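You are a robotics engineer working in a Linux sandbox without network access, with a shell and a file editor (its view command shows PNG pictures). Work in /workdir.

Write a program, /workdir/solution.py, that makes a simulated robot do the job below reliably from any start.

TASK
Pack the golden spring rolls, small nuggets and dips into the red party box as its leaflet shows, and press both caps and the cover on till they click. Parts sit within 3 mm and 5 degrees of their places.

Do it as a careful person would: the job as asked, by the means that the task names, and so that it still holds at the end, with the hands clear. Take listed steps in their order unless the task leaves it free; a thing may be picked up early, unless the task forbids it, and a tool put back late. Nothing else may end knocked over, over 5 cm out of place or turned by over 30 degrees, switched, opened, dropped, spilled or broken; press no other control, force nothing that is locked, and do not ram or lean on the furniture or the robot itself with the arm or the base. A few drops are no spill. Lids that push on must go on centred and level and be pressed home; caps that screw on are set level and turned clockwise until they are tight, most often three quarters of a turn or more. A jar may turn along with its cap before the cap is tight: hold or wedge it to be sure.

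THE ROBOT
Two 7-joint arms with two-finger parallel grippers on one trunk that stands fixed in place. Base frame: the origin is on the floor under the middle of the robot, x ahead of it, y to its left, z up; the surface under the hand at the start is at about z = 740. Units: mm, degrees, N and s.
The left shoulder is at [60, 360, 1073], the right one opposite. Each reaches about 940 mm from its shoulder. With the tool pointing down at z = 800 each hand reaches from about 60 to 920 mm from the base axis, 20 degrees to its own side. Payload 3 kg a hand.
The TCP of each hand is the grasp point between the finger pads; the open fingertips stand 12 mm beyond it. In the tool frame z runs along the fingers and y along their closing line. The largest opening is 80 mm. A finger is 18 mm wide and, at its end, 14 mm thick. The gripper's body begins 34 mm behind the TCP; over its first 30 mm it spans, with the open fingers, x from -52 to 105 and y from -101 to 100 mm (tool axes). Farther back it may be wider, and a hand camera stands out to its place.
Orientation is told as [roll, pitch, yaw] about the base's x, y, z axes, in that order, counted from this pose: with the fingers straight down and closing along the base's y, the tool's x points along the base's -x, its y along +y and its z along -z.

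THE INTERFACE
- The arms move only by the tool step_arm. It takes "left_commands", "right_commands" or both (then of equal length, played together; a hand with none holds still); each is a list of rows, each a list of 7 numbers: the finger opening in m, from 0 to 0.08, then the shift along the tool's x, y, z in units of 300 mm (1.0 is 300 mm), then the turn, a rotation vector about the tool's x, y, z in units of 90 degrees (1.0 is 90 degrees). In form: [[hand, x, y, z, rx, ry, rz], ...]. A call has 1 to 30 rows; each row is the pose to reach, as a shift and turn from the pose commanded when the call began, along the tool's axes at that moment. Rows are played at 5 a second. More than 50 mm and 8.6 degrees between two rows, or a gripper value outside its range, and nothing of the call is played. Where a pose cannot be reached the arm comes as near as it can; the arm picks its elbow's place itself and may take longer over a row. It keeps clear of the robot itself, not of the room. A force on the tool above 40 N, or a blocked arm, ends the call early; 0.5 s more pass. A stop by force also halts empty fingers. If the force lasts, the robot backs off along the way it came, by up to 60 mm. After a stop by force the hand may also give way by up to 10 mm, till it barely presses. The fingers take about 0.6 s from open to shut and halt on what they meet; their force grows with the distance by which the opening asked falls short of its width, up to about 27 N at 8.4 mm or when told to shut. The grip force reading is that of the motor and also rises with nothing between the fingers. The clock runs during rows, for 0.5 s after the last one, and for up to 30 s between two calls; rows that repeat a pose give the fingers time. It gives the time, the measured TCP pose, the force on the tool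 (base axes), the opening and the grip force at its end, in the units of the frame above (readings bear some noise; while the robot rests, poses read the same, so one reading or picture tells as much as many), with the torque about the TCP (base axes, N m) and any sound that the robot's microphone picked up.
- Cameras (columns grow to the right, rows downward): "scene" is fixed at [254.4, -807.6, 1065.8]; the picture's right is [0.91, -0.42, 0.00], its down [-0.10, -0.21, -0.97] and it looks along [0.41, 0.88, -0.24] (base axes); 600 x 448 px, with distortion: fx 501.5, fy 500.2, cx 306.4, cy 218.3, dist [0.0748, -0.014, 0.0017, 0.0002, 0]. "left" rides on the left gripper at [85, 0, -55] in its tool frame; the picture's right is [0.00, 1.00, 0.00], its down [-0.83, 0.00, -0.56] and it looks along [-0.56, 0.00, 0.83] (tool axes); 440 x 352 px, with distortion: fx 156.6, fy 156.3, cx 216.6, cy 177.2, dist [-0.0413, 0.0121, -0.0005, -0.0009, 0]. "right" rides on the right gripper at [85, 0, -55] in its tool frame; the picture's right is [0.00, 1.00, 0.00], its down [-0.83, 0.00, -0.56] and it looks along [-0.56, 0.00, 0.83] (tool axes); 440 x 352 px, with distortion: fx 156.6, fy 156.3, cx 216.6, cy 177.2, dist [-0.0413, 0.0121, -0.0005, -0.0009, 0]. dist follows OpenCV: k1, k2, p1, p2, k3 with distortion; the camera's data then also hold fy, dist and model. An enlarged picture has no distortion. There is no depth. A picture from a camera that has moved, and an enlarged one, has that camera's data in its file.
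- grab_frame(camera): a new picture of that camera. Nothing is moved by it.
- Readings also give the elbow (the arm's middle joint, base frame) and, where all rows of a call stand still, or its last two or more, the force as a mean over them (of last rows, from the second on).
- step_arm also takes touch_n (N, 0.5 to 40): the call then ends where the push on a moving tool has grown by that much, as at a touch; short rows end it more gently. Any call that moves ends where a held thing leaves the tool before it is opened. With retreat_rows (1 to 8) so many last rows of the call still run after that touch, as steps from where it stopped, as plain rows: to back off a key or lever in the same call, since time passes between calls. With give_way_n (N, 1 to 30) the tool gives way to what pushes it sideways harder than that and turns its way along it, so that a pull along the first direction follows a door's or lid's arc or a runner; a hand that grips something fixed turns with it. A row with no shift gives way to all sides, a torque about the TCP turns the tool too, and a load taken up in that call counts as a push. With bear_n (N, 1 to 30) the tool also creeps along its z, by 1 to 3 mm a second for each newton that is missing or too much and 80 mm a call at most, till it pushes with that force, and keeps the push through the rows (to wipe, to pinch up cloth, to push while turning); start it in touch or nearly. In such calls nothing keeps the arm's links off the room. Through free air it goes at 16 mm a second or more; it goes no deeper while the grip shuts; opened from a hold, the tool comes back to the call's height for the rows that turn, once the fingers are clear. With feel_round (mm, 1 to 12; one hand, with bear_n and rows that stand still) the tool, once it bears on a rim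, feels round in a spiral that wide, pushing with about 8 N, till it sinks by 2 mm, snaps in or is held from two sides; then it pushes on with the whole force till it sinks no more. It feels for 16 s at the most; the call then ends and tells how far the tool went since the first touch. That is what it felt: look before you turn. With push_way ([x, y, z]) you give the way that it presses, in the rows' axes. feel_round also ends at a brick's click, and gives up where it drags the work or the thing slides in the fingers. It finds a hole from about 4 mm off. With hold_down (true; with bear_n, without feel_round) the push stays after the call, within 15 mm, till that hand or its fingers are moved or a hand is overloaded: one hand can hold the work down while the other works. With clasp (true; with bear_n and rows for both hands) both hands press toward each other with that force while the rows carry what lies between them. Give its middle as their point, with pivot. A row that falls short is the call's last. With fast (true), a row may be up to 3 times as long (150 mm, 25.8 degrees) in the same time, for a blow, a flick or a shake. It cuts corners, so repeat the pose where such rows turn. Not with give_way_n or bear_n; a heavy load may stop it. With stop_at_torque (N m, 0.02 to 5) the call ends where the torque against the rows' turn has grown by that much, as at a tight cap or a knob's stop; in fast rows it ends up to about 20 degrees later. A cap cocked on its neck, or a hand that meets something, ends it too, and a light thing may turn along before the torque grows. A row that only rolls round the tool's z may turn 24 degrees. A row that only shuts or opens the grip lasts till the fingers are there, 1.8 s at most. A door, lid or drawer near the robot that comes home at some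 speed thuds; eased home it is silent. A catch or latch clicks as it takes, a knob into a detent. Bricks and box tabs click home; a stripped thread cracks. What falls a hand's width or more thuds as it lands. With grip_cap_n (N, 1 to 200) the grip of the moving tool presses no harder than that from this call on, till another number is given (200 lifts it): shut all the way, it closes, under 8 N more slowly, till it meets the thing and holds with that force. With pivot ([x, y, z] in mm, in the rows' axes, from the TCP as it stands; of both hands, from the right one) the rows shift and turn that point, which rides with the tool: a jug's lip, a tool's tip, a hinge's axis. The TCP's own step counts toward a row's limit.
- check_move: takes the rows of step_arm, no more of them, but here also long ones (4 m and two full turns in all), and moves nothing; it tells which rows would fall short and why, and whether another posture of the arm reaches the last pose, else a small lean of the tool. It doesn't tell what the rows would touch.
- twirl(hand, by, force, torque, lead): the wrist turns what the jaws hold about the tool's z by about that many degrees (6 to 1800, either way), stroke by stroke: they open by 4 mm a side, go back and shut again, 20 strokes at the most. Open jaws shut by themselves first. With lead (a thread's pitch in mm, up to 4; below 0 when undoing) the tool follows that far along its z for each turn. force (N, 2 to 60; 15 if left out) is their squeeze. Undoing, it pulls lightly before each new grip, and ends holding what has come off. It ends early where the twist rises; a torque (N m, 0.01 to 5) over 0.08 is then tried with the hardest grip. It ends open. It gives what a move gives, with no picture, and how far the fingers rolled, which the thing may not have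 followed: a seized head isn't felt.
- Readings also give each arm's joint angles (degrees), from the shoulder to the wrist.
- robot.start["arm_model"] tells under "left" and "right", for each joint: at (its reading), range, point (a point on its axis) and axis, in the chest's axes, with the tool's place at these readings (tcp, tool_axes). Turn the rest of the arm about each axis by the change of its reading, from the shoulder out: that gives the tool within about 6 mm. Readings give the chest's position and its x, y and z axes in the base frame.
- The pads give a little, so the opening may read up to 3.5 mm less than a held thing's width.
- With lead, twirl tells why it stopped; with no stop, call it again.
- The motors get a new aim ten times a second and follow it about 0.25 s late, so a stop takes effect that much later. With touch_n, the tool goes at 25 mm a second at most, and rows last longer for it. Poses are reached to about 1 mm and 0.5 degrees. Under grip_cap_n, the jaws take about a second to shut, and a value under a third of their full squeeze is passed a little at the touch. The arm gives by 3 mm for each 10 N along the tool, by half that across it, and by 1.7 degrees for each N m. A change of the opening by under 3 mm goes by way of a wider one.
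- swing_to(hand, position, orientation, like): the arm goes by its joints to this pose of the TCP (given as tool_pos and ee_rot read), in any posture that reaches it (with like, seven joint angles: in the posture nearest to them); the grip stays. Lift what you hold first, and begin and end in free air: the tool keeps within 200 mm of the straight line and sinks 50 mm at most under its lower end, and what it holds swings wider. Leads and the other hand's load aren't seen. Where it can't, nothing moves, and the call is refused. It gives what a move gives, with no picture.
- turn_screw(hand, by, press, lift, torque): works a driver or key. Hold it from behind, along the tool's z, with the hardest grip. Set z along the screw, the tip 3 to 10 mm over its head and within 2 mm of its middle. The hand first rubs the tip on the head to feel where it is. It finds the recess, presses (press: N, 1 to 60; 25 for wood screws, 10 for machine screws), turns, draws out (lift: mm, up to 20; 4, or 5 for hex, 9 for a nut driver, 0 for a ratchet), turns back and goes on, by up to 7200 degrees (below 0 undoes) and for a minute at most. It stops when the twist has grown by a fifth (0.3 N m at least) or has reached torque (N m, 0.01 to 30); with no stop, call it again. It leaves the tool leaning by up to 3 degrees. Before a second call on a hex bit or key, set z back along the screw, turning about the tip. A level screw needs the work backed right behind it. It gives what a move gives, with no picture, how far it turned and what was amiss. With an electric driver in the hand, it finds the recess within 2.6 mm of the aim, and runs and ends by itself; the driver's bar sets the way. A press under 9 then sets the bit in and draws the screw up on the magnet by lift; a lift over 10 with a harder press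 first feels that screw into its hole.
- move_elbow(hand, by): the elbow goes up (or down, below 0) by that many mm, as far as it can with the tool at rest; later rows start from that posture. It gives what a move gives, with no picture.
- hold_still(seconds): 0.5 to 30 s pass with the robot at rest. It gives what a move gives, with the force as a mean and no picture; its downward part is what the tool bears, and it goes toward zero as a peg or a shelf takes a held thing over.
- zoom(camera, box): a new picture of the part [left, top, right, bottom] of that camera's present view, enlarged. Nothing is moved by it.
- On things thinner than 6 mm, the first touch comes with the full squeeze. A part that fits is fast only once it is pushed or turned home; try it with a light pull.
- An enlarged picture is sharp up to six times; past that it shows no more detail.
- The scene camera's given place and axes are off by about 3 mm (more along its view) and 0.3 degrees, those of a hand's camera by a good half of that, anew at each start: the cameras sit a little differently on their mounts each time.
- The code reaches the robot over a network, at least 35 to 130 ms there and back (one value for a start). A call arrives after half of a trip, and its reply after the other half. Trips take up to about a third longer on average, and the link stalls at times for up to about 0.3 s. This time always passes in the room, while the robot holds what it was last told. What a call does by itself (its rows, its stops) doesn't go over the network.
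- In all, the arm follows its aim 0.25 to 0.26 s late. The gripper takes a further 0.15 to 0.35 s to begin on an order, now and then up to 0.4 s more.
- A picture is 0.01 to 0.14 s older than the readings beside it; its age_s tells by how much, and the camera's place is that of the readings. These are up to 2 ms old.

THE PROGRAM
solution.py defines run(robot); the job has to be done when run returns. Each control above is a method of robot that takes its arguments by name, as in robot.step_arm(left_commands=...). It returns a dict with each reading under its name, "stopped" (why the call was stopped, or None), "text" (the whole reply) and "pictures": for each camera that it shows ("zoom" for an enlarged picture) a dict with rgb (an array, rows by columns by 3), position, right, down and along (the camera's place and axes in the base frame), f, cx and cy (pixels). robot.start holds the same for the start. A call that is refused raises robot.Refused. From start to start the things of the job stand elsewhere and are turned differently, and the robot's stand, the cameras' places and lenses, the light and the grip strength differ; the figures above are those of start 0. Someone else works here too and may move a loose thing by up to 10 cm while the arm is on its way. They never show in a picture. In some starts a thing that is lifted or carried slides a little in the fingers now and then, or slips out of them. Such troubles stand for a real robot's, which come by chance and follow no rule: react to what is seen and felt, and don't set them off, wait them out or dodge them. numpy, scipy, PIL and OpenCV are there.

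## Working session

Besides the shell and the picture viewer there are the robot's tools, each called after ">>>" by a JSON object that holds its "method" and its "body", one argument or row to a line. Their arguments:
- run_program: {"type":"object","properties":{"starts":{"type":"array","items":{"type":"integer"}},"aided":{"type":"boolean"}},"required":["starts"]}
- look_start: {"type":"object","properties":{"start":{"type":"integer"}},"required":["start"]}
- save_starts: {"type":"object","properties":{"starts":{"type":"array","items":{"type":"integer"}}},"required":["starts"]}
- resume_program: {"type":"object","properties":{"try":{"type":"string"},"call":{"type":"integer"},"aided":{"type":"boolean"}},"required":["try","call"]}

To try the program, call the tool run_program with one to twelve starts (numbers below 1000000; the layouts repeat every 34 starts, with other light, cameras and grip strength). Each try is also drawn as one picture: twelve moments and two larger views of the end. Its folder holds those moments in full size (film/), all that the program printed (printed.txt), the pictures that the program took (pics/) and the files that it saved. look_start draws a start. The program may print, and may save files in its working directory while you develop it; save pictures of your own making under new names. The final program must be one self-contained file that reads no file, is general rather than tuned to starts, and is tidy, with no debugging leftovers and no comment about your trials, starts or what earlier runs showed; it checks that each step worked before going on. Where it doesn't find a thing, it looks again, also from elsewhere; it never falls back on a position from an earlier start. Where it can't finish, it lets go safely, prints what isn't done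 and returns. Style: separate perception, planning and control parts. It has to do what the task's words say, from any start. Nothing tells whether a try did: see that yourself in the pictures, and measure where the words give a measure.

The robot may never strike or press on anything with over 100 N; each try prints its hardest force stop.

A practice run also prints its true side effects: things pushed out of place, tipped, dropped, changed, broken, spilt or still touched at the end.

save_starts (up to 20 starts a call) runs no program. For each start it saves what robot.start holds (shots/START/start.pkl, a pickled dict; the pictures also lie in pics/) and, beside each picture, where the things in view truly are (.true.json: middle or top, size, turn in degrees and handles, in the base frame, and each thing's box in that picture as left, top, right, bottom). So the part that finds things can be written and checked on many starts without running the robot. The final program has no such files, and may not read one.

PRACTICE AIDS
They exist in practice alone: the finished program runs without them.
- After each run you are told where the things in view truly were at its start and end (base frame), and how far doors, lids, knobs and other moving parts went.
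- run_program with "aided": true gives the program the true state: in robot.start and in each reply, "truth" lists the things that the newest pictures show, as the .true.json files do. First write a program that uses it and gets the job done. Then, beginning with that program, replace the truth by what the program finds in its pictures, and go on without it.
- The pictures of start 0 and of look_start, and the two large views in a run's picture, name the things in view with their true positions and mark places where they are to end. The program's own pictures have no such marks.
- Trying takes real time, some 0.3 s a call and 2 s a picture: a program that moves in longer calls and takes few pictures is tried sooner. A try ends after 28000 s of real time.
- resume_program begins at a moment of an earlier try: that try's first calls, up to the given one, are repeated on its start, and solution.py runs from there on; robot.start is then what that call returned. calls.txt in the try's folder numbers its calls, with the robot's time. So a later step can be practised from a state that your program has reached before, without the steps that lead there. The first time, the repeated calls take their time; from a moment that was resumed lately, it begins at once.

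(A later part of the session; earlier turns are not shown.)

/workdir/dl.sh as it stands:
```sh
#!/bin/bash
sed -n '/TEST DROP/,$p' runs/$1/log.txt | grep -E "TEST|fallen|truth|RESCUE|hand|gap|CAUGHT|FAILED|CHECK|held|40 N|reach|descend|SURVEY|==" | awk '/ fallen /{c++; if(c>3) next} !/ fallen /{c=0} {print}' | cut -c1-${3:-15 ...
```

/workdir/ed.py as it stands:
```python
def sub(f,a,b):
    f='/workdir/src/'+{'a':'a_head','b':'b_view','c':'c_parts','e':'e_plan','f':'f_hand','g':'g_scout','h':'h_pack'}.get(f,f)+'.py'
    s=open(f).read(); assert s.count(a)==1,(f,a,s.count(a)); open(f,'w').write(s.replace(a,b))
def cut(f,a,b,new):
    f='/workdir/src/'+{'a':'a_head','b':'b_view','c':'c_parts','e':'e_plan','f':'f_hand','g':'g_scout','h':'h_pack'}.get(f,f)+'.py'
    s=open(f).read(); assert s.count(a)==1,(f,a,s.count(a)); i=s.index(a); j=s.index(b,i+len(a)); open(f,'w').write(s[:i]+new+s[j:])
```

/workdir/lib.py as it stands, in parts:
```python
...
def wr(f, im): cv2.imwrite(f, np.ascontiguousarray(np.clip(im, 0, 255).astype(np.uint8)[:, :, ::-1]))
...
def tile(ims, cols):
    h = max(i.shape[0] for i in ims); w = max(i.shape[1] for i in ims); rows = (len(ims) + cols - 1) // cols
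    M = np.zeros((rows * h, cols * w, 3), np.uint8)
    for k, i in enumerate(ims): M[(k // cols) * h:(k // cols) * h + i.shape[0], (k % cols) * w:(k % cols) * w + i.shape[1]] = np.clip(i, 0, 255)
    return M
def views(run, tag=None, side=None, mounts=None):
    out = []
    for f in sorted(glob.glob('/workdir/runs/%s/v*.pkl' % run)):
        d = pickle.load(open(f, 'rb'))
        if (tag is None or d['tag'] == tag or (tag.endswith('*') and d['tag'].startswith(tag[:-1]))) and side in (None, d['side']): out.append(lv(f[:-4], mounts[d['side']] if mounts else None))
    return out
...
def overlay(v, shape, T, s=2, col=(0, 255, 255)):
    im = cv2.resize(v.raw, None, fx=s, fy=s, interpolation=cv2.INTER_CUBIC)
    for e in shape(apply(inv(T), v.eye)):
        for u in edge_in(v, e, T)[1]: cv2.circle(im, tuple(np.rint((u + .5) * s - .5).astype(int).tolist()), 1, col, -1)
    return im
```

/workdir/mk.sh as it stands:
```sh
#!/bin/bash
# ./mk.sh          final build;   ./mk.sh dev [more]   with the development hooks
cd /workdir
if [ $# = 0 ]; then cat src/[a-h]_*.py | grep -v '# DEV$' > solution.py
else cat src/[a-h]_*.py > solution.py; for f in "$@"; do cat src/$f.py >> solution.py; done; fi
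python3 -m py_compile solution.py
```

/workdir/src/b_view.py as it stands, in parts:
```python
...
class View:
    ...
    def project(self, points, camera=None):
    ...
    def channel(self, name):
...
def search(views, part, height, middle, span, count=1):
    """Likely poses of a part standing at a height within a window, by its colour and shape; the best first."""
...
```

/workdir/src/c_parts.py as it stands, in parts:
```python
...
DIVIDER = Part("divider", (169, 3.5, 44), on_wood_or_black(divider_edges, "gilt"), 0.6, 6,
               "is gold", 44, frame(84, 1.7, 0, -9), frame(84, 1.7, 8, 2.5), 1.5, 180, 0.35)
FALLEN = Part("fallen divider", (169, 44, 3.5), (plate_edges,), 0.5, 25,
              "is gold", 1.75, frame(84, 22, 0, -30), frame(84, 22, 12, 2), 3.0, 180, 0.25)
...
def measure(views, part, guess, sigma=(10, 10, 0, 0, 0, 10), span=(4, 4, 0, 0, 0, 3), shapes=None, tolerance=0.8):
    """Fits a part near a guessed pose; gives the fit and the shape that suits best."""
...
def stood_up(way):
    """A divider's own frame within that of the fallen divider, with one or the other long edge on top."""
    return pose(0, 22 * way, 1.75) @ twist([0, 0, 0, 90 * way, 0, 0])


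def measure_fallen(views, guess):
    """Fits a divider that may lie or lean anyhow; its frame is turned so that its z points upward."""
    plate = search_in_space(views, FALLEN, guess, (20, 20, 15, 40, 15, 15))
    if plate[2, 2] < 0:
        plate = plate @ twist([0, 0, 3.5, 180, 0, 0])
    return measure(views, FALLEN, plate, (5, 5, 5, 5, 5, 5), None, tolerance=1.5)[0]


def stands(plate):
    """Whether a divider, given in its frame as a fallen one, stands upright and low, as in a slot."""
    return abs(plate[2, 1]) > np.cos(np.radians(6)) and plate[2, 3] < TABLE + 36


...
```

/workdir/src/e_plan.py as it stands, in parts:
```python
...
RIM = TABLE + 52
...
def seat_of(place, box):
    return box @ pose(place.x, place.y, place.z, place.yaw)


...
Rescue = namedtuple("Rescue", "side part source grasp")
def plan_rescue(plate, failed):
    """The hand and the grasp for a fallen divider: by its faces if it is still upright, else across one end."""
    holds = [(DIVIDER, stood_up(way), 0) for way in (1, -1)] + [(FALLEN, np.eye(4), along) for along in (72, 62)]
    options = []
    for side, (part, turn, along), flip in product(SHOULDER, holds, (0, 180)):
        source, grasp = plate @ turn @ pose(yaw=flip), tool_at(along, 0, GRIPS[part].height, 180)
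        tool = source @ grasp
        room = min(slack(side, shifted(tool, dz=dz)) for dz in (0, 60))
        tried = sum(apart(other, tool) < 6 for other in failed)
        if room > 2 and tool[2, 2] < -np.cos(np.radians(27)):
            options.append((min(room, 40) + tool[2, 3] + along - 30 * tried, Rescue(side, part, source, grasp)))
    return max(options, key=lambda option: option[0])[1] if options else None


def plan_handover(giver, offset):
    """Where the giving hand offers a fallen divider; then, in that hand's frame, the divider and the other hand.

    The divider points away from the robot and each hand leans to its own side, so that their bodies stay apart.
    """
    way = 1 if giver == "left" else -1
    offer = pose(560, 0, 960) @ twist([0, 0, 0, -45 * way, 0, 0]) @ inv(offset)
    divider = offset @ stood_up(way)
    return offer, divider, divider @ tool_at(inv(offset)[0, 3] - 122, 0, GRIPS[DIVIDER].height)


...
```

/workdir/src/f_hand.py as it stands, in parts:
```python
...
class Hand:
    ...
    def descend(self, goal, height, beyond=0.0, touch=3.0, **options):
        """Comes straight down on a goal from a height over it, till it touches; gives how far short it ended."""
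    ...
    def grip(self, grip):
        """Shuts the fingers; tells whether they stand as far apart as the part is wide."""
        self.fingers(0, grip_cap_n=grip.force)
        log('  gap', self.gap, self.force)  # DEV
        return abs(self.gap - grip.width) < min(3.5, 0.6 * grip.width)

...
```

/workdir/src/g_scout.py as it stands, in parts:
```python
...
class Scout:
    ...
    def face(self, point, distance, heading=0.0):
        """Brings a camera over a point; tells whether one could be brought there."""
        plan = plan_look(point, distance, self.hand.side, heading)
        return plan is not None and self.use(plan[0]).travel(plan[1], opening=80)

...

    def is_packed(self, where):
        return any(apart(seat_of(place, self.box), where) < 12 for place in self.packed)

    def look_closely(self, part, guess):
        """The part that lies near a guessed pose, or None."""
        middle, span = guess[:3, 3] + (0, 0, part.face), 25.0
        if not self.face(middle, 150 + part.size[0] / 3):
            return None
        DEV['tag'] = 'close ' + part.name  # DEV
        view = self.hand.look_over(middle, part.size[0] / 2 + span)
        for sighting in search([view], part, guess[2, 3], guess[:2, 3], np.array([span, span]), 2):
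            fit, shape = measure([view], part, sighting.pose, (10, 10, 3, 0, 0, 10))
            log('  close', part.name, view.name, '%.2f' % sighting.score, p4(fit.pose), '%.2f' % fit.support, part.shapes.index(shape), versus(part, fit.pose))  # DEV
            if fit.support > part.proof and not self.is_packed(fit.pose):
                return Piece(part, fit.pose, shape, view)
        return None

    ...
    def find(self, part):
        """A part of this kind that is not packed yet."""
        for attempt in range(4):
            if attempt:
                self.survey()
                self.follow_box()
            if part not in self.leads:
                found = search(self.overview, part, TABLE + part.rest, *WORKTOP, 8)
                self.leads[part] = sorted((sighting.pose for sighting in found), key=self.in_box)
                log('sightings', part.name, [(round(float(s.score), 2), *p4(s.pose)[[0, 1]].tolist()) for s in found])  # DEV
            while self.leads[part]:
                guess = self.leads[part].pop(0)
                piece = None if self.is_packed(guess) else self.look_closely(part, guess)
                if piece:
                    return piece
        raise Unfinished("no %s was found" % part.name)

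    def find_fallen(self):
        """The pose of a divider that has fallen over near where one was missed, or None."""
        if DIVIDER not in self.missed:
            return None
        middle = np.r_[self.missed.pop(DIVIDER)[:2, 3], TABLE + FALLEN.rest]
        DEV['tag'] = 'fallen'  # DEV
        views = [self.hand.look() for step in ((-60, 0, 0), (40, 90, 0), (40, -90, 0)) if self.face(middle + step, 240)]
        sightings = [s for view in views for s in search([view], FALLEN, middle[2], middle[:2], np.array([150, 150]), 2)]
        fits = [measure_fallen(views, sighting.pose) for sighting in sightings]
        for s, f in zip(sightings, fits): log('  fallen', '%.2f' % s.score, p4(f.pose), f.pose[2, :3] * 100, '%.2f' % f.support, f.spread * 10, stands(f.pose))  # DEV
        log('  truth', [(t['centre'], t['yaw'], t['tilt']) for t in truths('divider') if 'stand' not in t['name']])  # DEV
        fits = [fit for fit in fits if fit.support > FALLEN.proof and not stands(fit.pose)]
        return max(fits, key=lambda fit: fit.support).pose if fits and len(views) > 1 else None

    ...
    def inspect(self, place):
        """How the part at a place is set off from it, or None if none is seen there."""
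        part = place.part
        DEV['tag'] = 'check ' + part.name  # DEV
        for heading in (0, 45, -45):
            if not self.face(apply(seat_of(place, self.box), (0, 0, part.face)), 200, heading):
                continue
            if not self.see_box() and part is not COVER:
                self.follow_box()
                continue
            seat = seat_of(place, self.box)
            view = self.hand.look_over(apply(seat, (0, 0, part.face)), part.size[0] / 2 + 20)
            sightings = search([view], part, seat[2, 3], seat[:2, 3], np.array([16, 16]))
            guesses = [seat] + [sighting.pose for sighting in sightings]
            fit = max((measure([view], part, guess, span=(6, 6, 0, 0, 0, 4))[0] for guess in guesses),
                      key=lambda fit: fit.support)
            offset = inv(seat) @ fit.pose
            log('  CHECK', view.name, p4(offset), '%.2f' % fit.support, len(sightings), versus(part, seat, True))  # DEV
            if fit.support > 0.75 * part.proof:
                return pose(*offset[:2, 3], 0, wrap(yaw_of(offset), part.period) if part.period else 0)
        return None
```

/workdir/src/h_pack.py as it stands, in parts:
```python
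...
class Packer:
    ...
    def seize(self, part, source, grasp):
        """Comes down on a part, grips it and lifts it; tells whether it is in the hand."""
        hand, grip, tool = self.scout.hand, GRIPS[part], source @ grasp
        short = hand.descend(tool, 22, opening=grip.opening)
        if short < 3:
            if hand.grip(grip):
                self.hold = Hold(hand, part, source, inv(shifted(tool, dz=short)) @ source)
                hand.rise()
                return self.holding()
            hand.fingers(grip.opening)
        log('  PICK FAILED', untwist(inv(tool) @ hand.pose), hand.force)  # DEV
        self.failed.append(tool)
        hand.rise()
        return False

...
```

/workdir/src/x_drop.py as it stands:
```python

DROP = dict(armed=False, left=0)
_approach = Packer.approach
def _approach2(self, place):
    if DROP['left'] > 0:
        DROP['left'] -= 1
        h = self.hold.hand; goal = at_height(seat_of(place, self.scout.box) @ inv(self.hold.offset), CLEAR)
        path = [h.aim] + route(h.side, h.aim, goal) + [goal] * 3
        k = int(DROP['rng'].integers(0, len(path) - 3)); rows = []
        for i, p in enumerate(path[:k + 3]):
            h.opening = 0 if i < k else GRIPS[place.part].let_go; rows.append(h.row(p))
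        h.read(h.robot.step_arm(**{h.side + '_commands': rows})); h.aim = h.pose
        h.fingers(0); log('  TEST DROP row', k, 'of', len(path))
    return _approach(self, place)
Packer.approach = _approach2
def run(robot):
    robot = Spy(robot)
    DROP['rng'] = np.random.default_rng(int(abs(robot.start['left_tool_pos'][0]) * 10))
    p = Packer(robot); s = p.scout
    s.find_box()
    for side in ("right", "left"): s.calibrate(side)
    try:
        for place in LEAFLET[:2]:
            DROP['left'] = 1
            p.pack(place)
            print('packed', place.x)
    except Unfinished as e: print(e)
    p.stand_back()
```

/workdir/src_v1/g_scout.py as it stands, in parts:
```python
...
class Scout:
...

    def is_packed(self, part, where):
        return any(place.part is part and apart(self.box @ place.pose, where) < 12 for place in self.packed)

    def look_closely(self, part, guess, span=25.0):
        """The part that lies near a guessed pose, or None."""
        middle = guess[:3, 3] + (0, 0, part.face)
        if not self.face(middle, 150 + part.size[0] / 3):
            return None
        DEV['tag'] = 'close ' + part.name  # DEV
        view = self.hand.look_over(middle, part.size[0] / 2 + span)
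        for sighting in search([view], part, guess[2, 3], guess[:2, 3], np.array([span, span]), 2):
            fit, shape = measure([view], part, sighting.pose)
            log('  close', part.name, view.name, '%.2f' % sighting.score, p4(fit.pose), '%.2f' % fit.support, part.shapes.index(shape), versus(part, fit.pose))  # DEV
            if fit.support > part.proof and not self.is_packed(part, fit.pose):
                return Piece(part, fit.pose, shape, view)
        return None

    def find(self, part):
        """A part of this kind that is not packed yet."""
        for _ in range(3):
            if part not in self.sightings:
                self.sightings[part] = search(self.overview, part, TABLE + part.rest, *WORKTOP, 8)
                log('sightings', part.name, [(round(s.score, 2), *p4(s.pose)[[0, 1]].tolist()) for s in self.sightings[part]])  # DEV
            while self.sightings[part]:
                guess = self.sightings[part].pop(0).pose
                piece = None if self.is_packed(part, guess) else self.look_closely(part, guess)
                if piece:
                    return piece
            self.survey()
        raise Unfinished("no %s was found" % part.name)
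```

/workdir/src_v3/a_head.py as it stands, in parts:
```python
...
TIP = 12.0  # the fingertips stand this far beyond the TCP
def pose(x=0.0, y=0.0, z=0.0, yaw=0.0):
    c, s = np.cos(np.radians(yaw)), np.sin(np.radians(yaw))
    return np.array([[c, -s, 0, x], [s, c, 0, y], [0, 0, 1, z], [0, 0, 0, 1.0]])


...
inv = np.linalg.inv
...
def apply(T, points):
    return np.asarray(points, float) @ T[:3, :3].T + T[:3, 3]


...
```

```bash
cd /workdir && echo "#### 50"; ./dl.sh 029_start50 70 130 | tail -24; for s in 37 49 43 46; do echo "#### $s"; ./dl.sh 029_start$s 36 130 | grep -vE " 0\.[23][0-9] \[.* 0\.[0-4][0-9] \["; done
```

```text
#### 50
[209 434]    ! ['stopped in row 3 (left hand): TOUCH now ']
[209 434]   descend [ -0.3  -1.2 -18.8  -0.2  -0.2   0.1] [ 0.5 -0.1 -0.5]
[209 434]   PICK FAILED [ -0.3  -1.2 -18.8  -0.2  -0.2   0.1] [ 0.5 -0.1 -0.5]
[219 448]   fallen 0.81 [567.4 168.8 745.3   3.9] [-0.4  4.1 99.9] 0.98 [1.1 0.4 1.1 4.1 1.4 0.5] False
[219 448]   fallen 0.26 [579.5  10.3 788.9 -82.9] [ 29.5 -95.5   1.5] 0.95 [1.4 0.9 1.  1.2 1.  1. ] False
[219 448]   fallen 0.80 [567.4 168.8 745.3   3.9] [-0.4  4.1 99.9] 0.98 [1.1 0.4 1.1 4.1 1.4 0.5] False
[219 448]   truth [([567.0, 169.0, 746.0], -87.0, 90), ([580.0, 13.0, 790.0], -86.0, 163)]
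[219 448]   RESCUE left fallen divider [ 639.3  173.4  755.  -176.1]
[222 467]    ! ['stopped in row 3 (left hand): the force on the tool passed its limit at 40 N (the readings are from after the sto
[222 467]   PICK FAILED [  3.1  -1.1 -44.3  -0.5  -0.3   0. ] [-0.6  1.3  5.5]
[233 484]   fallen 0.81 [568.1 168.  745.8   3.7] [-0.2  3.7 99.9] 0.97 [1.1 0.4 1.1 4.1 1.4 0.4] False
[233 484]   fallen 0.27 [580.3   9.8 789.2 -83.2] [ 29.5 -95.5   1.4] 0.95 [1.3 0.9 1.  1.2 1.  1. ] False
[233 484]   fallen 0.82 [568.1 168.  745.8   3.7] [-0.2  3.7 99.9] 0.97 [1.1 0.4 1.1 4.1 1.4 0.4] False
[233 484]   truth [([568.0, 168.0, 746.0], -87.0, 90), ([581.0, 12.0, 790.0], -86.0, 163)]
[233 484]   RESCUE left fallen divider [506.3 163.7 755.9   3.7]
[237 501]    ! ['stopped in row 9 (left hand): TOUCH now ']
[237 501]   descend [-1.1 -0.8 -2.2 -0.2 -0.2 -0. ] [0.8 0.6 0.4]
[238 503]   gap 43.3 [0.8 0.7 0. ]
[246 525]   handover [-0.  -0.2 -0.3 -0.1  0.1 -0.1] [-0.5 -0.7 -0.2] [-0.7 -0.2 -0.3]
[247 528]   gap 3.3 [ 0.   0.2 -0.8]
[247 528]   handed right [ 0.1 -0.2 -0.3 -0.1 -0.1  0.3] [ 0.   0.2 -0.8] [-0.7 -0.2 -0.3]
[254 548]   held T[ 0.9  0.  -0.6 -0.2] t180
[258 557]    ! ['stopped in row 22 (right hand): TOUCH no']
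[258 557]   descend [-0.3  1.3 -0.2  0.  -0.2  0.1] [ 0.2 -0.7  0.8]
#### 37
[64 116]   TEST DROP row 7 of 12
[64 116]   PUT FAILED False [579.8  18.1 860.4   0.2]
[67 119]   CHECK v023 [-4.7 18.7  0.  -0.1] 0.95 1 T[-0.8 18.   7.  -0.1] t0
[77 136]   fallen 0.42 [ 578.3   37.5  775.5 -172. ] [ -0.2 100.   -1.7] 0.91 [1.5 1.2 0.4 1.  0.5 1.5] True
[77 136]   truth [([558.0, 333.0, 768.0], -94.0, 0), ([578.0, 35.0, 773.0], -90.0, 0)]
[87 170]   descend [-0.3 -0.2 -0.8  0.1 -0.3 -0.1] [-0.4 -0.1 -0.1]
[88 172]   gap 4.0 [0.  0.3 0.2]
[92 176]   held T[-1.6 -0.  -4.8 -0.2] t0
[95 184]    ! ['stopped in row 20 (left hand): TOUCH now']
[95 184]   descend [ 0.4 -0.5 -4.4  0.1 -0.3 -0.1] [ 0.5  0.3 -0.6]
[101 190]   CHECK v032 [-0.4  0.3  0.   0.2] 0.96 1 T[-0.4  0.6  0.   0.1] t0
[101 190] == divider (-32, 0, 4, 90, 0.0)
[109 207]   descend [ 0.2 -0.3 -0.3 -0.  -0.2 -0.1] [ 0.3 -0.3 -0.3]
[110 209]   gap 3.3 [-0.1  0.1  0.1]
[114 215]   TEST DROP row 1 of 10
[114 215]   PUT FAILED False [568.2 232.2 860.7  -2.1]
[122 226]   fallen 0.81 [564.3 278.8 761.1   1.9] [ -4.9 -48.8  87.1] 0.44 [1.8 1.2 1.3 2.3 1.6 1.7] False
[122 226]   fallen 0.75 [564.6 278.6 761.2   2.3] [ -5.7 -49.2  86.9] 0.45 [1.7 1.3 1.3 2.2 1.6 1.6] False
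[122 226]   fallen 0.54 [564.6 278.5 761.3   2.3] [ -5.7 -49.3  86.8] 0.45 [1.7 1.3 1.3 2.2 1.5 1.6] False
[122 226]   truth [([563.0, 275.0, 751.0], -93.0, 64), ([577.0, 17.0, 766.0], -90.0, 0)]
[130 246] SURVEY
[152 288] SURVEY
[184 351] SURVEY
[215 417]   descend [-3.5  0.5  4.7 -0.1 -0.1 -0.1] [-0.6 -0.7  0.1]
[232 454]   fallen 0.50 [918.5 -78.7 797.2 -13.9] [ 42.  -15.2  89.5] 0.35 [ 2.4  0.9  3.4 11.2  3.5  1.7] False
[232 454]   fallen 0.42 [918.4 -78.6 797.2 -13.9] [ 42.  -15.3  89.5] 0.35 [ 2.4  0.8  3.4 11.2  3.5  1.7] False
[232 454]   truth [([563.0, 275.0, 751.0], -93.0, 64), ([577.0, 17.0, 766.0], -90.0, 0)]
[236 469] SURVEY
[256 507] SURVEY
[291 572]   descend [ 0.2 -0.3 -0.5 -0.  -0.3 -0. ] [-0.4 -0.6  0.7]
[292 574]   gap 3.6 [0.7 0.  0.2]
[296 579]   held T[25.4 -0.2 -7.9 -0.5] t0
[299 583]    ! ['stopped in row 5 (right hand): TOUCH now']
#### 49
[70 135]   TEST DROP row 9 of 13
[70 135]   PUT FAILED False [570.4 -62.9 857.2  -0.1]
[73 137]   CHECK v024 [-11.9  12.5   0.   10.6] 0.49 1 T[ -4.5  -6.    5.  -69.2] t88
[83 155]   fallen 0.75 [566.2 -65.9 770.6  13.1] [-28.9  -5.9  95.6] 0.89 [1.  0.4 1.2 4.  1.4 0.6] False
[83 155]   fallen 0.66 [566.2 -65.9 770.6  13.1] [-28.9  -5.9  95.6] 0.89 [1.  0.4 1.2 4.  1.4 0.6] False
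[83 155]   fallen 0.87 [566.2 -65.9 770.6  13.1] [-28.9  -5.9  95.6] 0.89 [1.  0.4 1.2 4.  1.4 0.6] False
[83 155]   truth [([566.0, -66.0, 771.0], -159.0, 88), ([695.0, 205.0, 768.0], -89.0, 0)]
[83 155]   RESCUE left fallen divider [501.5 -79.1 801.   13.1]
[92 180]    ! ['stopped in row 9 (left hand): TOUCH now ']
[92 180]   descend [ 2.  -1.  -3.8 -0.2  0.2 -0. ] [ 2.2 -0.6  0.3]
[92 180]   PICK FAILED [ 2.  -1.  -3.8 -0.2  0.2 -0. ] [ 2.2 -0.6  0.3]
[104 199]   fallen 0.75 [566.3 -65.6 770.1  12.9] [-28.9  -4.3  95.6] 0.91 [1.  0.4 1.2 4.  1.4 0.6] False
[104 199]   fallen 0.66 [566.3 -65.6 770.1  12.9] [-28.9  -4.3  95.6] 0.91 [1.  0.4 1.2 4.  1.4 0.6] False
[104 199]   truth [([567.0, -65.0, 771.0], -159.0, 88), ([695.0, 205.0, 768.0], -89.0, 0)]
[104 199]   RESCUE left fallen divider [511.1 -77.1 797.6  12.9]
[116 227]   descend [-0.2 -0.5  0.4 -0.1 -0.   0.3] [-0.4  0.2 -0.3]
[117 229]   gap 43.3 [-0.4 -0.3 -0.3]
[124 248]   handover [ 0.2 -0.1  0.2  0.1 -0.1  0.1] [ 0.   0.5 -0.4] [ 0.7 -0.4 -0.7]
[125 251]   gap 3.5 [ 0.9 -0.9 -0.3]
[125 251]   handed right [ 0.4 -0.2 -0.1  0.1 -0.   0.1] [ 0.9 -0.9 -0.3] [ 0.7 -0.4 -0.7]
[132 270]   held T[-0.3  0.2  0.7 -0.1] t180
[138 281]    ! ['stopped in row 22 (right hand): TOUCH no']
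[138 281]   descend [ 0.5 -0.1  0.8  0.1 -0.2  0.2] [0.4 0.3 0.3]
[144 288]   CHECK v035 [-0.6 -0.1  0.  -0. ] 0.95 1 T[ 0.3 -0.   0.  -0.2] t180
[144 288] == divider (-32, 0, 4, 90, 0.0)
[168 326]   descend [ 0.4  0.5 -0.4  0.2 -0.2  0.1] [-1.3 -0.1 -0.9]
[169 328]   gap 3.4 [-0.9  0.6  0.8]
[173 334]   TEST DROP row 2 of 10
[173 334]   PUT FAILED False [614.7 103.9 861.3   0.7]
[181 345]   fallen 0.60 [677.1 136.2 781.3  -0.2] [-48.3   1.3  87.5] 0.86 [1.3 0.4 0.9 2.6 0.7 0.5] False
[181 345]   fallen 0.29 [567.  -62.4 766.8 -36.1] [   1.5 -100.     2.1] 0.92 [1.4 1.4 1.3 1.2 1.5 1.7] True
[181 345]   fallen 0.76 [677.1 136.2 781.3  -0.2] [-48.3   1.3  87.5] 0.87 [1.3 0.4 0.9 2.6 0.7 0.5] False
[181 345]   truth [([570.0, -61.0, 766.0], -90.0, 180), ([678.0, 136.0, 782.0], -180.0, 90)]
#### 43
[63 121]   TEST DROP row 6 of 12
[63 121]   PUT FAILED False [588.4  37.1 860.1   1.6]
[66 124]   CHECK v023 [ 2.  -3.6  0.  -0.1] 0.27 0 T[ 12.2  69.8   9.  -89.5] t91
[69 129]   CHECK v025 [ 2.2 -5.6  0.  -1.3] 0.22 0 T[ 12.5  69.5   9.  -89.6] t91
[72 135]   CHECK v027 [-4.7 -6.6  0.  -2. ] 0.22 0 T[ 11.7  69.6   9.  -89.5] t91
[82 155]   fallen 0.77 [598.1 107.  773.2  -2.5] [25.4  3.3 96.7] 0.96 [1.  0.5 1.1 2.8 1.1 0.6] False
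[82 155]   fallen 0.26 [598.1 107.  773.2  -2.5] [25.4  3.3 96.7] 0.96 [1.  0.5 1.1 2.8 1.1 0.6] False
[82 155]   fallen 0.89 [598.1 107.  773.2  -2.5] [25.4  3.3 96.7] 0.96 [1.  0.5 1.1 2.8 1.1 0.6] False
[82 155]   truth [([586.0, 342.0, 768.0], -79.0, 0), ([598.0, 107.0, 775.0], 2.0, 91)]
[82 155]   RESCUE left fallen divider [665.1 103.2 801.2 177.5]
[89 186]    ! ['stopped in row 9 (left hand): TOUCH now ']
[89 186]   descend [ 1.2  0.6 -2.4 -0.   0.2 -0.1] [-0.2  0.2  0.2]
[90 188]   gap 43.3 [0. 0. 1.]
[95 202]   handover [ 0.3 -0.2 -0.1  0.1 -0.  -0.3] [-0.1  0.6  0.2] [0.9 0.1 0.3]
[96 205]   gap 3.4 [ 0.4  0.4 -0.7]
[96 205]   handed right [ 0.3 -0.3 -0.1  0.3 -0.  -0.3] [ 0.4  0.4 -0.7] [0.9 0.1 0.3]
[103 225]   held T[ 0.2  0.3 -0.5 -0.5] t0
[109 236]    ! ['stopped in row 21 (right hand): TOUCH no']
[109 236]   descend [-0.8  1.  -1.  -0.  -0.2 -0.1] [-0.1 -0.6  0.3]
[115 244]   CHECK v034 [ 0.6  0.2  0.  -0. ] 0.97 1 T[0.8 0.1 0.  0. ] t0
[115 244] == divider (-32, 0, 4, 90, 0.0)
[131 277]   descend [-0.1 -0.1 -0.2 -0.1 -0.   0. ] [-0.1  0.4  0. ]
[132 279]   gap 3.6 [ 0.9  0.2 -0.3]
[136 285]   TEST DROP row 0 of 9
[136 285]   PUT FAILED False [583.8 265.3 860.7   7.1]
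[144 296]   fallen 0.46 [588.9 348.3 765.8   9.3] [-0.4 99.4 10.9] 0.82 [1.3 1.2 0.7 1.2 0.7 1.4] False
[144 296]   fallen 0.82 [588.9 348.3 765.8   9.3] [-0.4 99.4 10.9] 0.82 [1.3 1.2 0.7 1.2 0.7 1.4] False
[144 296]   truth [([588.0, 344.0, 768.0], -78.0, 9), ([589.0, 37.0, 766.0], -88.0, 0)]
[144 296]   RESCUE left divider [ 588.9  348.6  784.9 -168.3]
[154 320]   descend [-0.2 -0.3 -0.1  0.1 -0.2 -0.2] [0.1 0.2 0.3]
[155 322]   gap 3.7 [ 0.9 -0.2 -1.3]
[159 327]   held T[-1.5 -0.2  2.1  0. ] t0
[162 335]    ! ['stopped in row 22 (left hand): TOUCH now']
[162 335]   descend [-0.6  0.7  2.  -0.2 -0.   0.1] [-0.2  0.7 -0.8]
[169 347]   CHECK v045 [-0.1  0.4  0.  -0.1] 0.95 1 T[-0.7  0.1  0.   0.2] t0
#### 46
[63 119]   TEST DROP row 0 of 12
[63 119]   PUT FAILED False [597.1 261.8 860.4   3.6]
[71 130]   fallen 0.42 [597.7 323.5 773.6   3.6] [ 3.3 51.4 85.7] 0.46 [1.9 0.6 1.5 3.3 1.6 0.7] False
[71 130]   fallen 0.69 [597.7 323.5 773.6   3.6] [ 3.3 51.4 85.7] 0.46 [1.9 0.6 1.5 3.3 1.6 0.7] False
[71 130]   truth [([598.0, 338.0, 768.0], -88.0, 9), ([599.0, 310.0, 768.0], -88.0, 0)]
[82 155]   descend [ 0.1 -0.3  0.3  0.   0.2 -0.3] [ 0.4  0.4 -0.1]
[83 156]   gap 3.9 [0.2 0.2 0.2]
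[87 162]   held T[-0.4  0.3  2.1  0.3] t0
[90 170]    ! ['stopped in row 22 (left hand): TOUCH now']
[90 170]   descend [ 0.6  0.7  1.8  0.   0.1 -0. ] [-0.5  0.1  0.3]
[96 177]   CHECK v030 [-0.1  0.4  0.   0.1] 1.00 1 T[-0.3  0.7  0.   0.3] t0
[96 177] == divider (-32, 0, 4, 90, 0.0)
[104 194]   descend [-0.1  0.4  0.7 -0.1 -0.   0.1] [ 0.2 -0.1 -0.2]
[105 196]   gap 3.7 [-0.7 -1.1  1.5]
[109 202]   TEST DROP row 5 of 9
[109 202]   PUT FAILED False [578.6 145.3 858.6   7.9]
[112 204]   CHECK v034 [-1.8 -6.2  0.   4.4] 0.95 1 T[ 0.8 -5.7  7.   4.3] t0
[120 216]   fallen 0.57 [596.5  29.9 766.5  -2.5] [   0.1 -100.     0.7] 0.88 [1.6 1.2 0.9 1.1 0.9 1.5] True
[120 216]   fallen 0.88 [596.5  29.9 766.5  -2.4] [   0.1 -100.     0.7] 0.88 [1.6 1.2 0.9 1.1 0.9 1.5] True
[120 216]   fallen 0.47 [579.4 136.6 776.   94.5] [  -1.  -100.     0.1] 0.84 [1.4 1.2 0.4 1.1 0.5 1.5] False
[120 216]   truth [([580.0, 139.0, 773.0], -78.0, 0), ([593.0, 32.0, 766.0], -82.0, 0)]
[120 216]   RESCUE left divider [ 579.3  138.4  795.  -167.8]
[126 239]   descend [-0.4 -0.  -0.5 -0.1  0.  -0.2] [ 0.3 -0.2  0.1]
[127 241]   gap 3.3 [-0.2  0.5 -0.2]
[131 245]   held T[ 1.3  0.3 -3.1  0.1] t1
[134 253]    ! ['stopped in row 21 (left hand): TOUCH now']
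[134 253]   descend [ 0.2  0.7 -3.   0.1 -0.1  0.2] [0.3 0.3 0.1]
[141 265]   CHECK v041 [0.6 0.7 0.  0.1] 1.00 1 T[ 0.   0.4  0.  -0.4] t0
```

```bash
cd /workdir && python3 - <<'E'
from ed import *
sub('h','''        short = hand.descend(tool, 22, opening=grip.opening)
''','''        short = hand.descend(tool, max(RIM + TIP + 8 - tool[2, 3], 22), opening=grip.opening)
''')
sub('e','for along in (72, 62)]','for along in (62, 52)]')
sub('e','''        if room > 2 and tool[2, 2] < -np.cos(np.radians(27)):
            options.append((min(room, 40) + tool[2, 3] + along - 30 * tried, Rescue(side, part, source, grasp)))''',
'''        if room > 2 and tried < 2 and tool[2, 2] < -0.75 and abs(tool[2, 1]) < 0.4 and tool[2, 0] > -0.35:
            options.append((min(room, 40) + tool[2, 3] + along - 50 * tried, Rescue(side, part, source, grasp)))''')
sub('e','[0, 3] - 122, 0','[0, 3] - 112, 0')
sub('c','TABLE + 36','TABLE + 33')
sub('c','(plate_edges,), 0.5, 25','(plate_edges,), 0.65, 25')
cut('g','''    def is_packed(self, where):''','''    def look_closely''','''    def is_packed(self, part, where):
        """Whether what looks like a part at this pose is something that has been packed already."""
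        for place in self.packed:
            x, y, _ = abs(apply(inv(seat_of(place, self.box)), where[:3, 3]))
            if x < (part.size[0] / 2 if place.part is part else 12) and y < 12:
                return True
        return False

''')
sub('g','not self.is_packed(fit.pose)','not self.is_packed(part, fit.pose)')
sub('g','self.is_packed(guess)','self.is_packed(part, guess)')
sub('g','''        for heading in (0, 45, -45):
            if not self.face(apply(seat_of(place, self.box), (0, 0, part.face)), 200, heading):''','''        aside = 80 if part is DIVIDER else 0  # from there, a divider that is stuck high seems to stand off its slot
        for heading in (0, 45, -45):
            if not self.face(apply(seat_of(place, self.box), (0, aside, part.face)), 200, heading):''')
sub('g','fit.support > FALLEN.proof and not stands(fit.pose)]','fit.support > FALLEN.proof and fit.spread.max() < 0.8 and not stands(fit.pose)]')
E
cat > t24.py <<'E'
from lib import *
for run in sorted(glob.glob('runs/029*')):
    V=views(os.path.basename(run),'fallen')
    for i in range(0,min(len(V),6),3):
        vs=V[i:i+3]; mid=np.mean([v.eye[:2] for v in vs],0)
        T=[t for t in vs[-1].d['truth'] if 'divider' in t['name'] and 'stand' not in t['name']]
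        S=[s for v in vs for s in search([v],FALLEN,765,mid,np.array([170,170]),2)]
        F=[measure_fallen(vs,s.pose) for s in S]
        for t in T:
            c=np.array(t['centre']); f=min(F,key=lambda f:np.linalg.norm(f.pose[:3,3]-c)-10*f.support)
            g=measure(vs,FALLEN,f.pose,(2,2,2,2,2,2),None)[0]
            e=lambda f:(apply(inv(f.pose),c)-(0,0,1.75)).round(1)
            if np.linalg.norm(e(f))<30: print(run[-7:],t['tilt'],e(f),'%.2f'%f.support,'|',e(g),'%.2f'%g.support, f.spread.max().round(2))
E
python3 t24.py
```

```text
start34 90 [-0.4  0.6 -2.7] 0.89 | [-0.4  0.5 -2.8] 0.66 0.43
start34 90 [-0.9  0.2 -2. ] 0.75 | [-0.9 -0.  -2.1] 0.61 0.45
start37 0 [-0.3 -2.4  0.8] 0.91 | [-0.1 -2.3  0.8] 0.76 0.15
start37 64 [ -0.6   1.4 -12.4] 0.43 | [  0.7   0.8 -13. ] 0.35 0.23
start43 91 [0.3 0.  0. ] 0.96 | [0.3 0.1 0.2] 0.72 0.28
start43 9 [-1.7  1.7  2.5] 0.82 | [-1.8  1.7  2.4] 0.69 0.14
start46 9 [  0.7   9.6 -14.1] 0.46 | [  0.5   9.6 -13.9] 0.38 0.33
start46 0 [  0.5 -14.5   0.4] 0.46 | [  0.3 -14.5   0.4] 0.38 0.33
start46 0 [1.1 3.  0.4] 0.84 | [1.1 2.8 0.5] 0.65 0.15
start46 0 [-3.2  0.5  0.9] 0.88 | [-3.7  0.8  0.6] 0.71 0.16
start49 88 [-0.3 -0.1 -1.5] 0.89 | [-0.4 -0.2 -1.4] 0.69 0.4
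start49 88 [ 0.5  0.4 -0.6] 0.91 | [ 0.4  0.5 -0.7] 0.65 0.4
start50 90 [-0.1  0.1 -0.8] 0.96 | [-0.2  0.1 -0.8] 0.92 0.33
start50 90 [-0.5  0.2 -1.1] 0.93 | [-0.5  0.2 -1. ] 0.90 0.38
```

```bash
cd /workdir && cat > t25.py <<'E'
from lib import *
ims=[]
for run,i,k in (('029_start46',3,1),('029_start34',0,0),('029_start43',3,0)):
    vs=views(run,'fallen')[i:i+3]; mid=np.mean([v.eye[:2] for v in vs],0)
    T=[t for t in vs[-1].d['truth'] if 'divider' in t['name'] and 'stand' not in t['name']]
    S=[s for v in vs for s in search([v],FALLEN,765,mid,np.array([170,170]),2)]
    F=[measure_fallen(vs,s.pose) for s in S]; c=np.array(T[k]['centre'])
    f=min(F,key=lambda f:np.linalg.norm(f.pose[:3,3]-c)-10*f.support)
    for v in vs:
        u=v.project(c).astype(int); x0,y0=max(u[0]-50,0),max(u[1]-75,0)
        a=overlay(v,plate_edges,f.pose,3)[y0*3:y0*3+450,x0*3:x0*3+300]
        g=cv2.resize(np.clip(v.channel('gilt')*1.2+128,0,255),None,fx=3,fy=3,interpolation=cv2.INTER_CUBIC)[y0*3:y0*3+450,x0*3:x0*3+300]
        ims+=[a,np.dstack([g]*3)]
wr('viz/a.png',tile(ims,6))
E
python3 t25.py
```

```text
(no output)
```

View /workdir/viz/a.png

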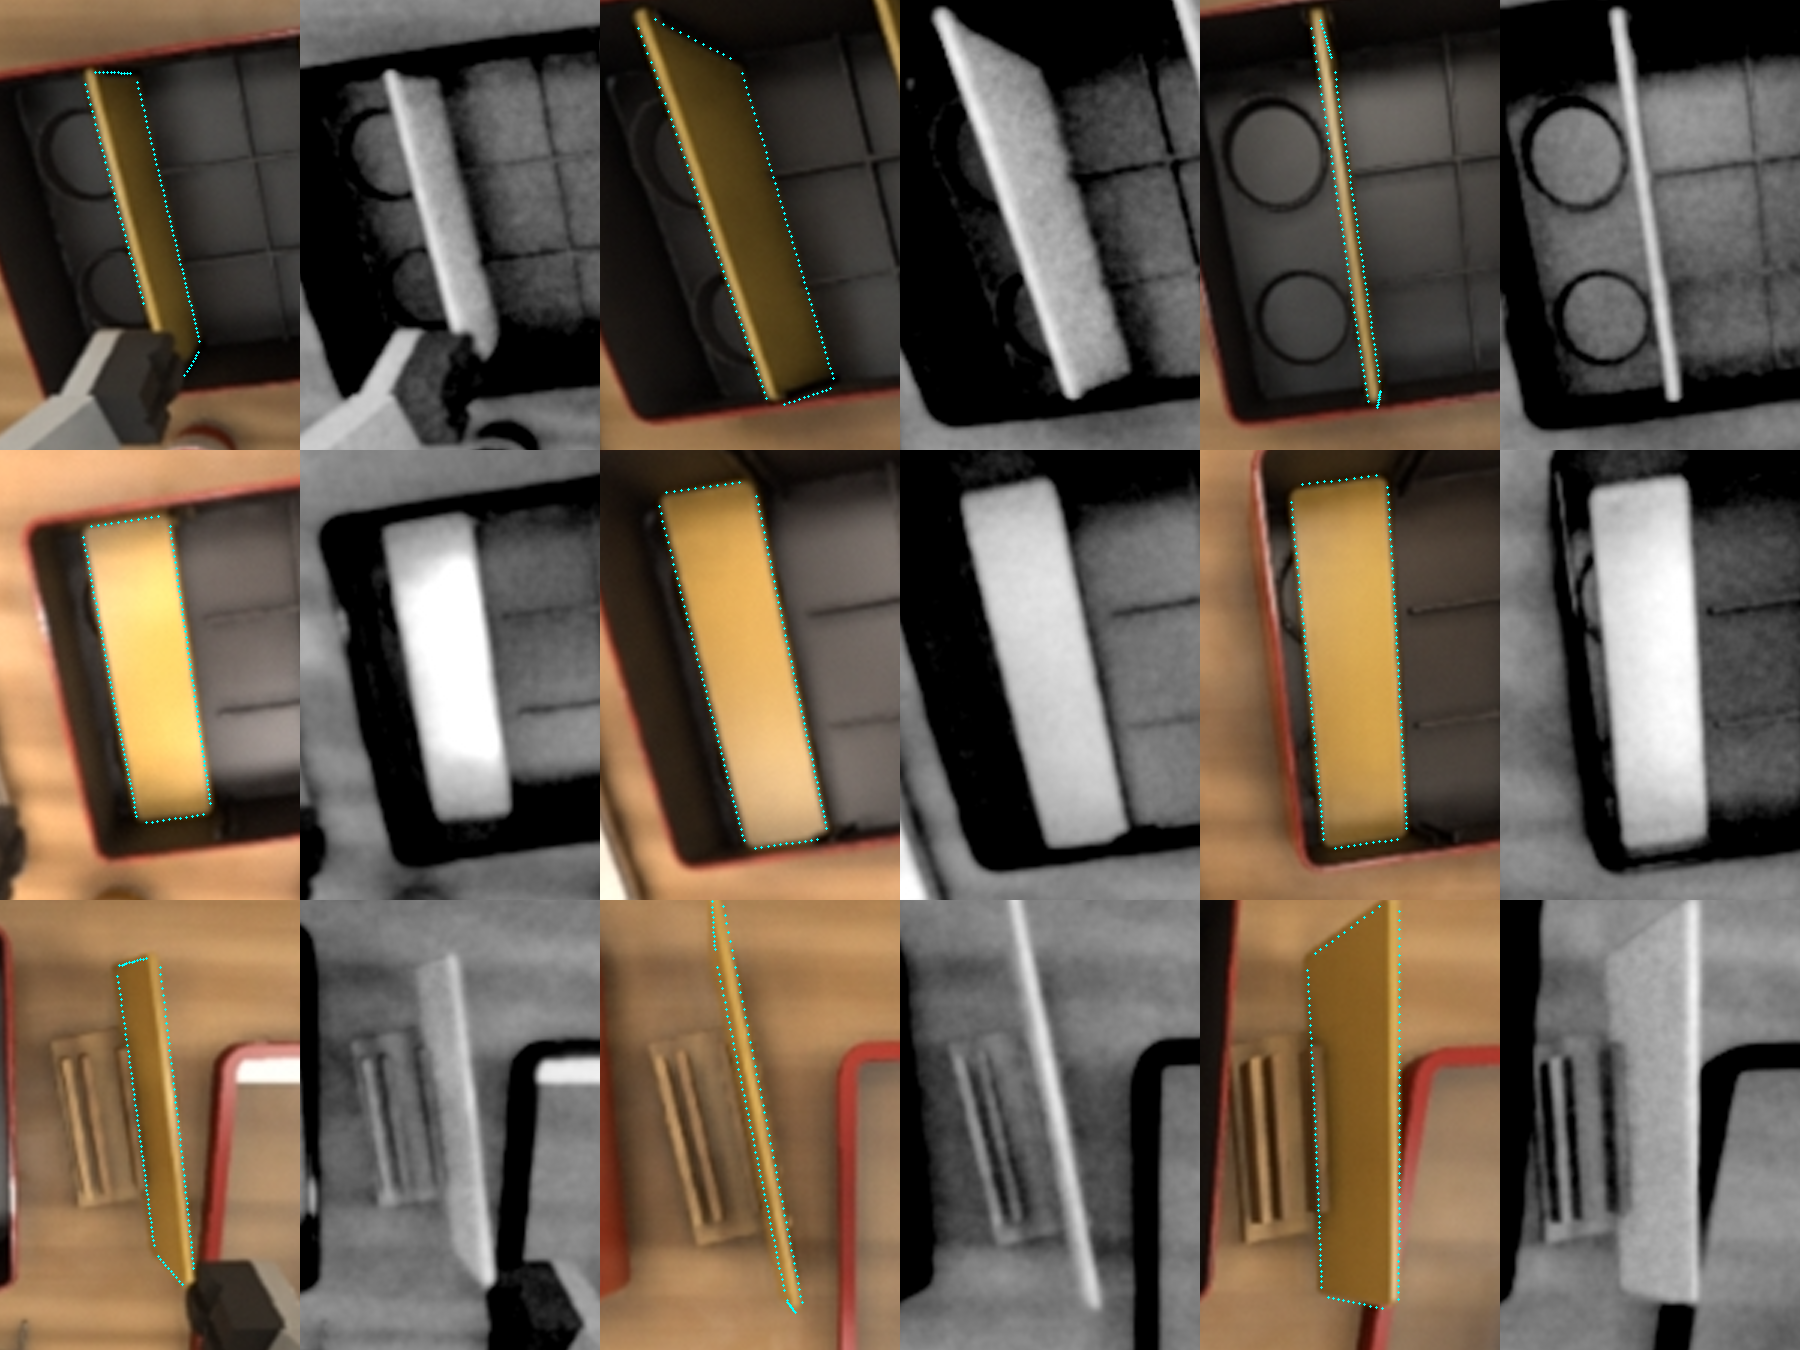

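```bash
cd /workdir && cat > t24.py <<'E'
from lib import *
for run in sorted(glob.glob('runs/029*')):
    V=views(os.path.basename(run),'fallen')
    for i in range(0,min(len(V),12),3):
        vs=V[i:i+3]; mid=np.mean([v.eye[:2] for v in vs],0)
        T=[t for t in vs[-1].d['truth'] if 'divider' in t['name'] and 'stand' not in t['name'] and not 30<t['tilt']<150]
        S=[s for v in vs for s in search([v],FALLEN,765,mid,np.array([170,170]),2)]
        F=[measure_fallen(vs,s.pose) for s in S] if T else []
        for t in T:
            c=np.array(t['centre']); f=min(F,key=lambda f:np.linalg.norm(f.pose[:3,3]-c)-10*f.support)
            if np.linalg.norm(f.pose[:3,3]-c)>10: continue
            D=f.pose@stood_up(-np.sign(f.pose[2,1]))
            g=measure(vs,DIVIDER,D,(3,3,3,0,2,2),None)[0]
            e=lambda T:(apply(inv(T),c)-(0,0,22)).round(1)
            print(run[-7:],t['tilt'],e(D),'%.2f'%f.support,'|',e(g.pose),'%.2f'%g.support)
E
python3 t24.py
```

```text
start37 0 [-0.3 -0.8 -2.4] 0.91 | [-0.  -0.5  0.5] 0.86
start37 17 [ 1.7 -1.6  5.1] 0.41 | [ 0.9 -0.9  6.6] 0.19
start43 9 [-1.7 -2.5  1.7] 0.82 | [ 0.1 -1.5  1.4] 0.89
start46 0 [ 1.1  0.4 -3. ] 0.84 | [0.3 0.3 0.3] 0.88
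start46 0 [-3.2  0.9 -0.5] 0.88 | [-0.4 -0.2 -0.2] 0.87
start49 180 [ 3.  -0.4 -0.8] 0.92 | [ 1.3 -1.2 -0.4] 0.81
start50 163 [1.8 0.4 0.3] 0.83 | [-0.4 -0.4  0.6] 0.96
```

```bash
cd /workdir && python3 - <<'E'
from ed import *
sub('c','''    return measure(views, FALLEN, plate, (5, 5, 5, 5, 5, 5), None, tolerance=1.5)[0]
''','''    fit, _ = measure(views, FALLEN, plate, (5, 5, 5, 5, 5, 5), None, tolerance=1.5)
    if abs(fit.pose[2, 1]) < 0.9:
        return fit
    upright = stood_up(-np.sign(fit.pose[2, 1]))
    by_its_top, _ = measure(views, DIVIDER, fit.pose @ upright, (3, 3, 3, 0, 2, 2), None)
    return fit._replace(pose=by_its_top.pose @ inv(upright))
''')
sub('c','TABLE + 33','TABLE + 31')
E
sed -i 's/\* 10))$/* 10) + 7)/' src/x_drop.py; grep rng src/x_drop.py | tail -1; ./mk.sh dev x_drop
```

```text
    DROP['rng'] = np.random.default_rng(int(abs(robot.start['left_tool_pos'][0]) * 10) + 7)
```

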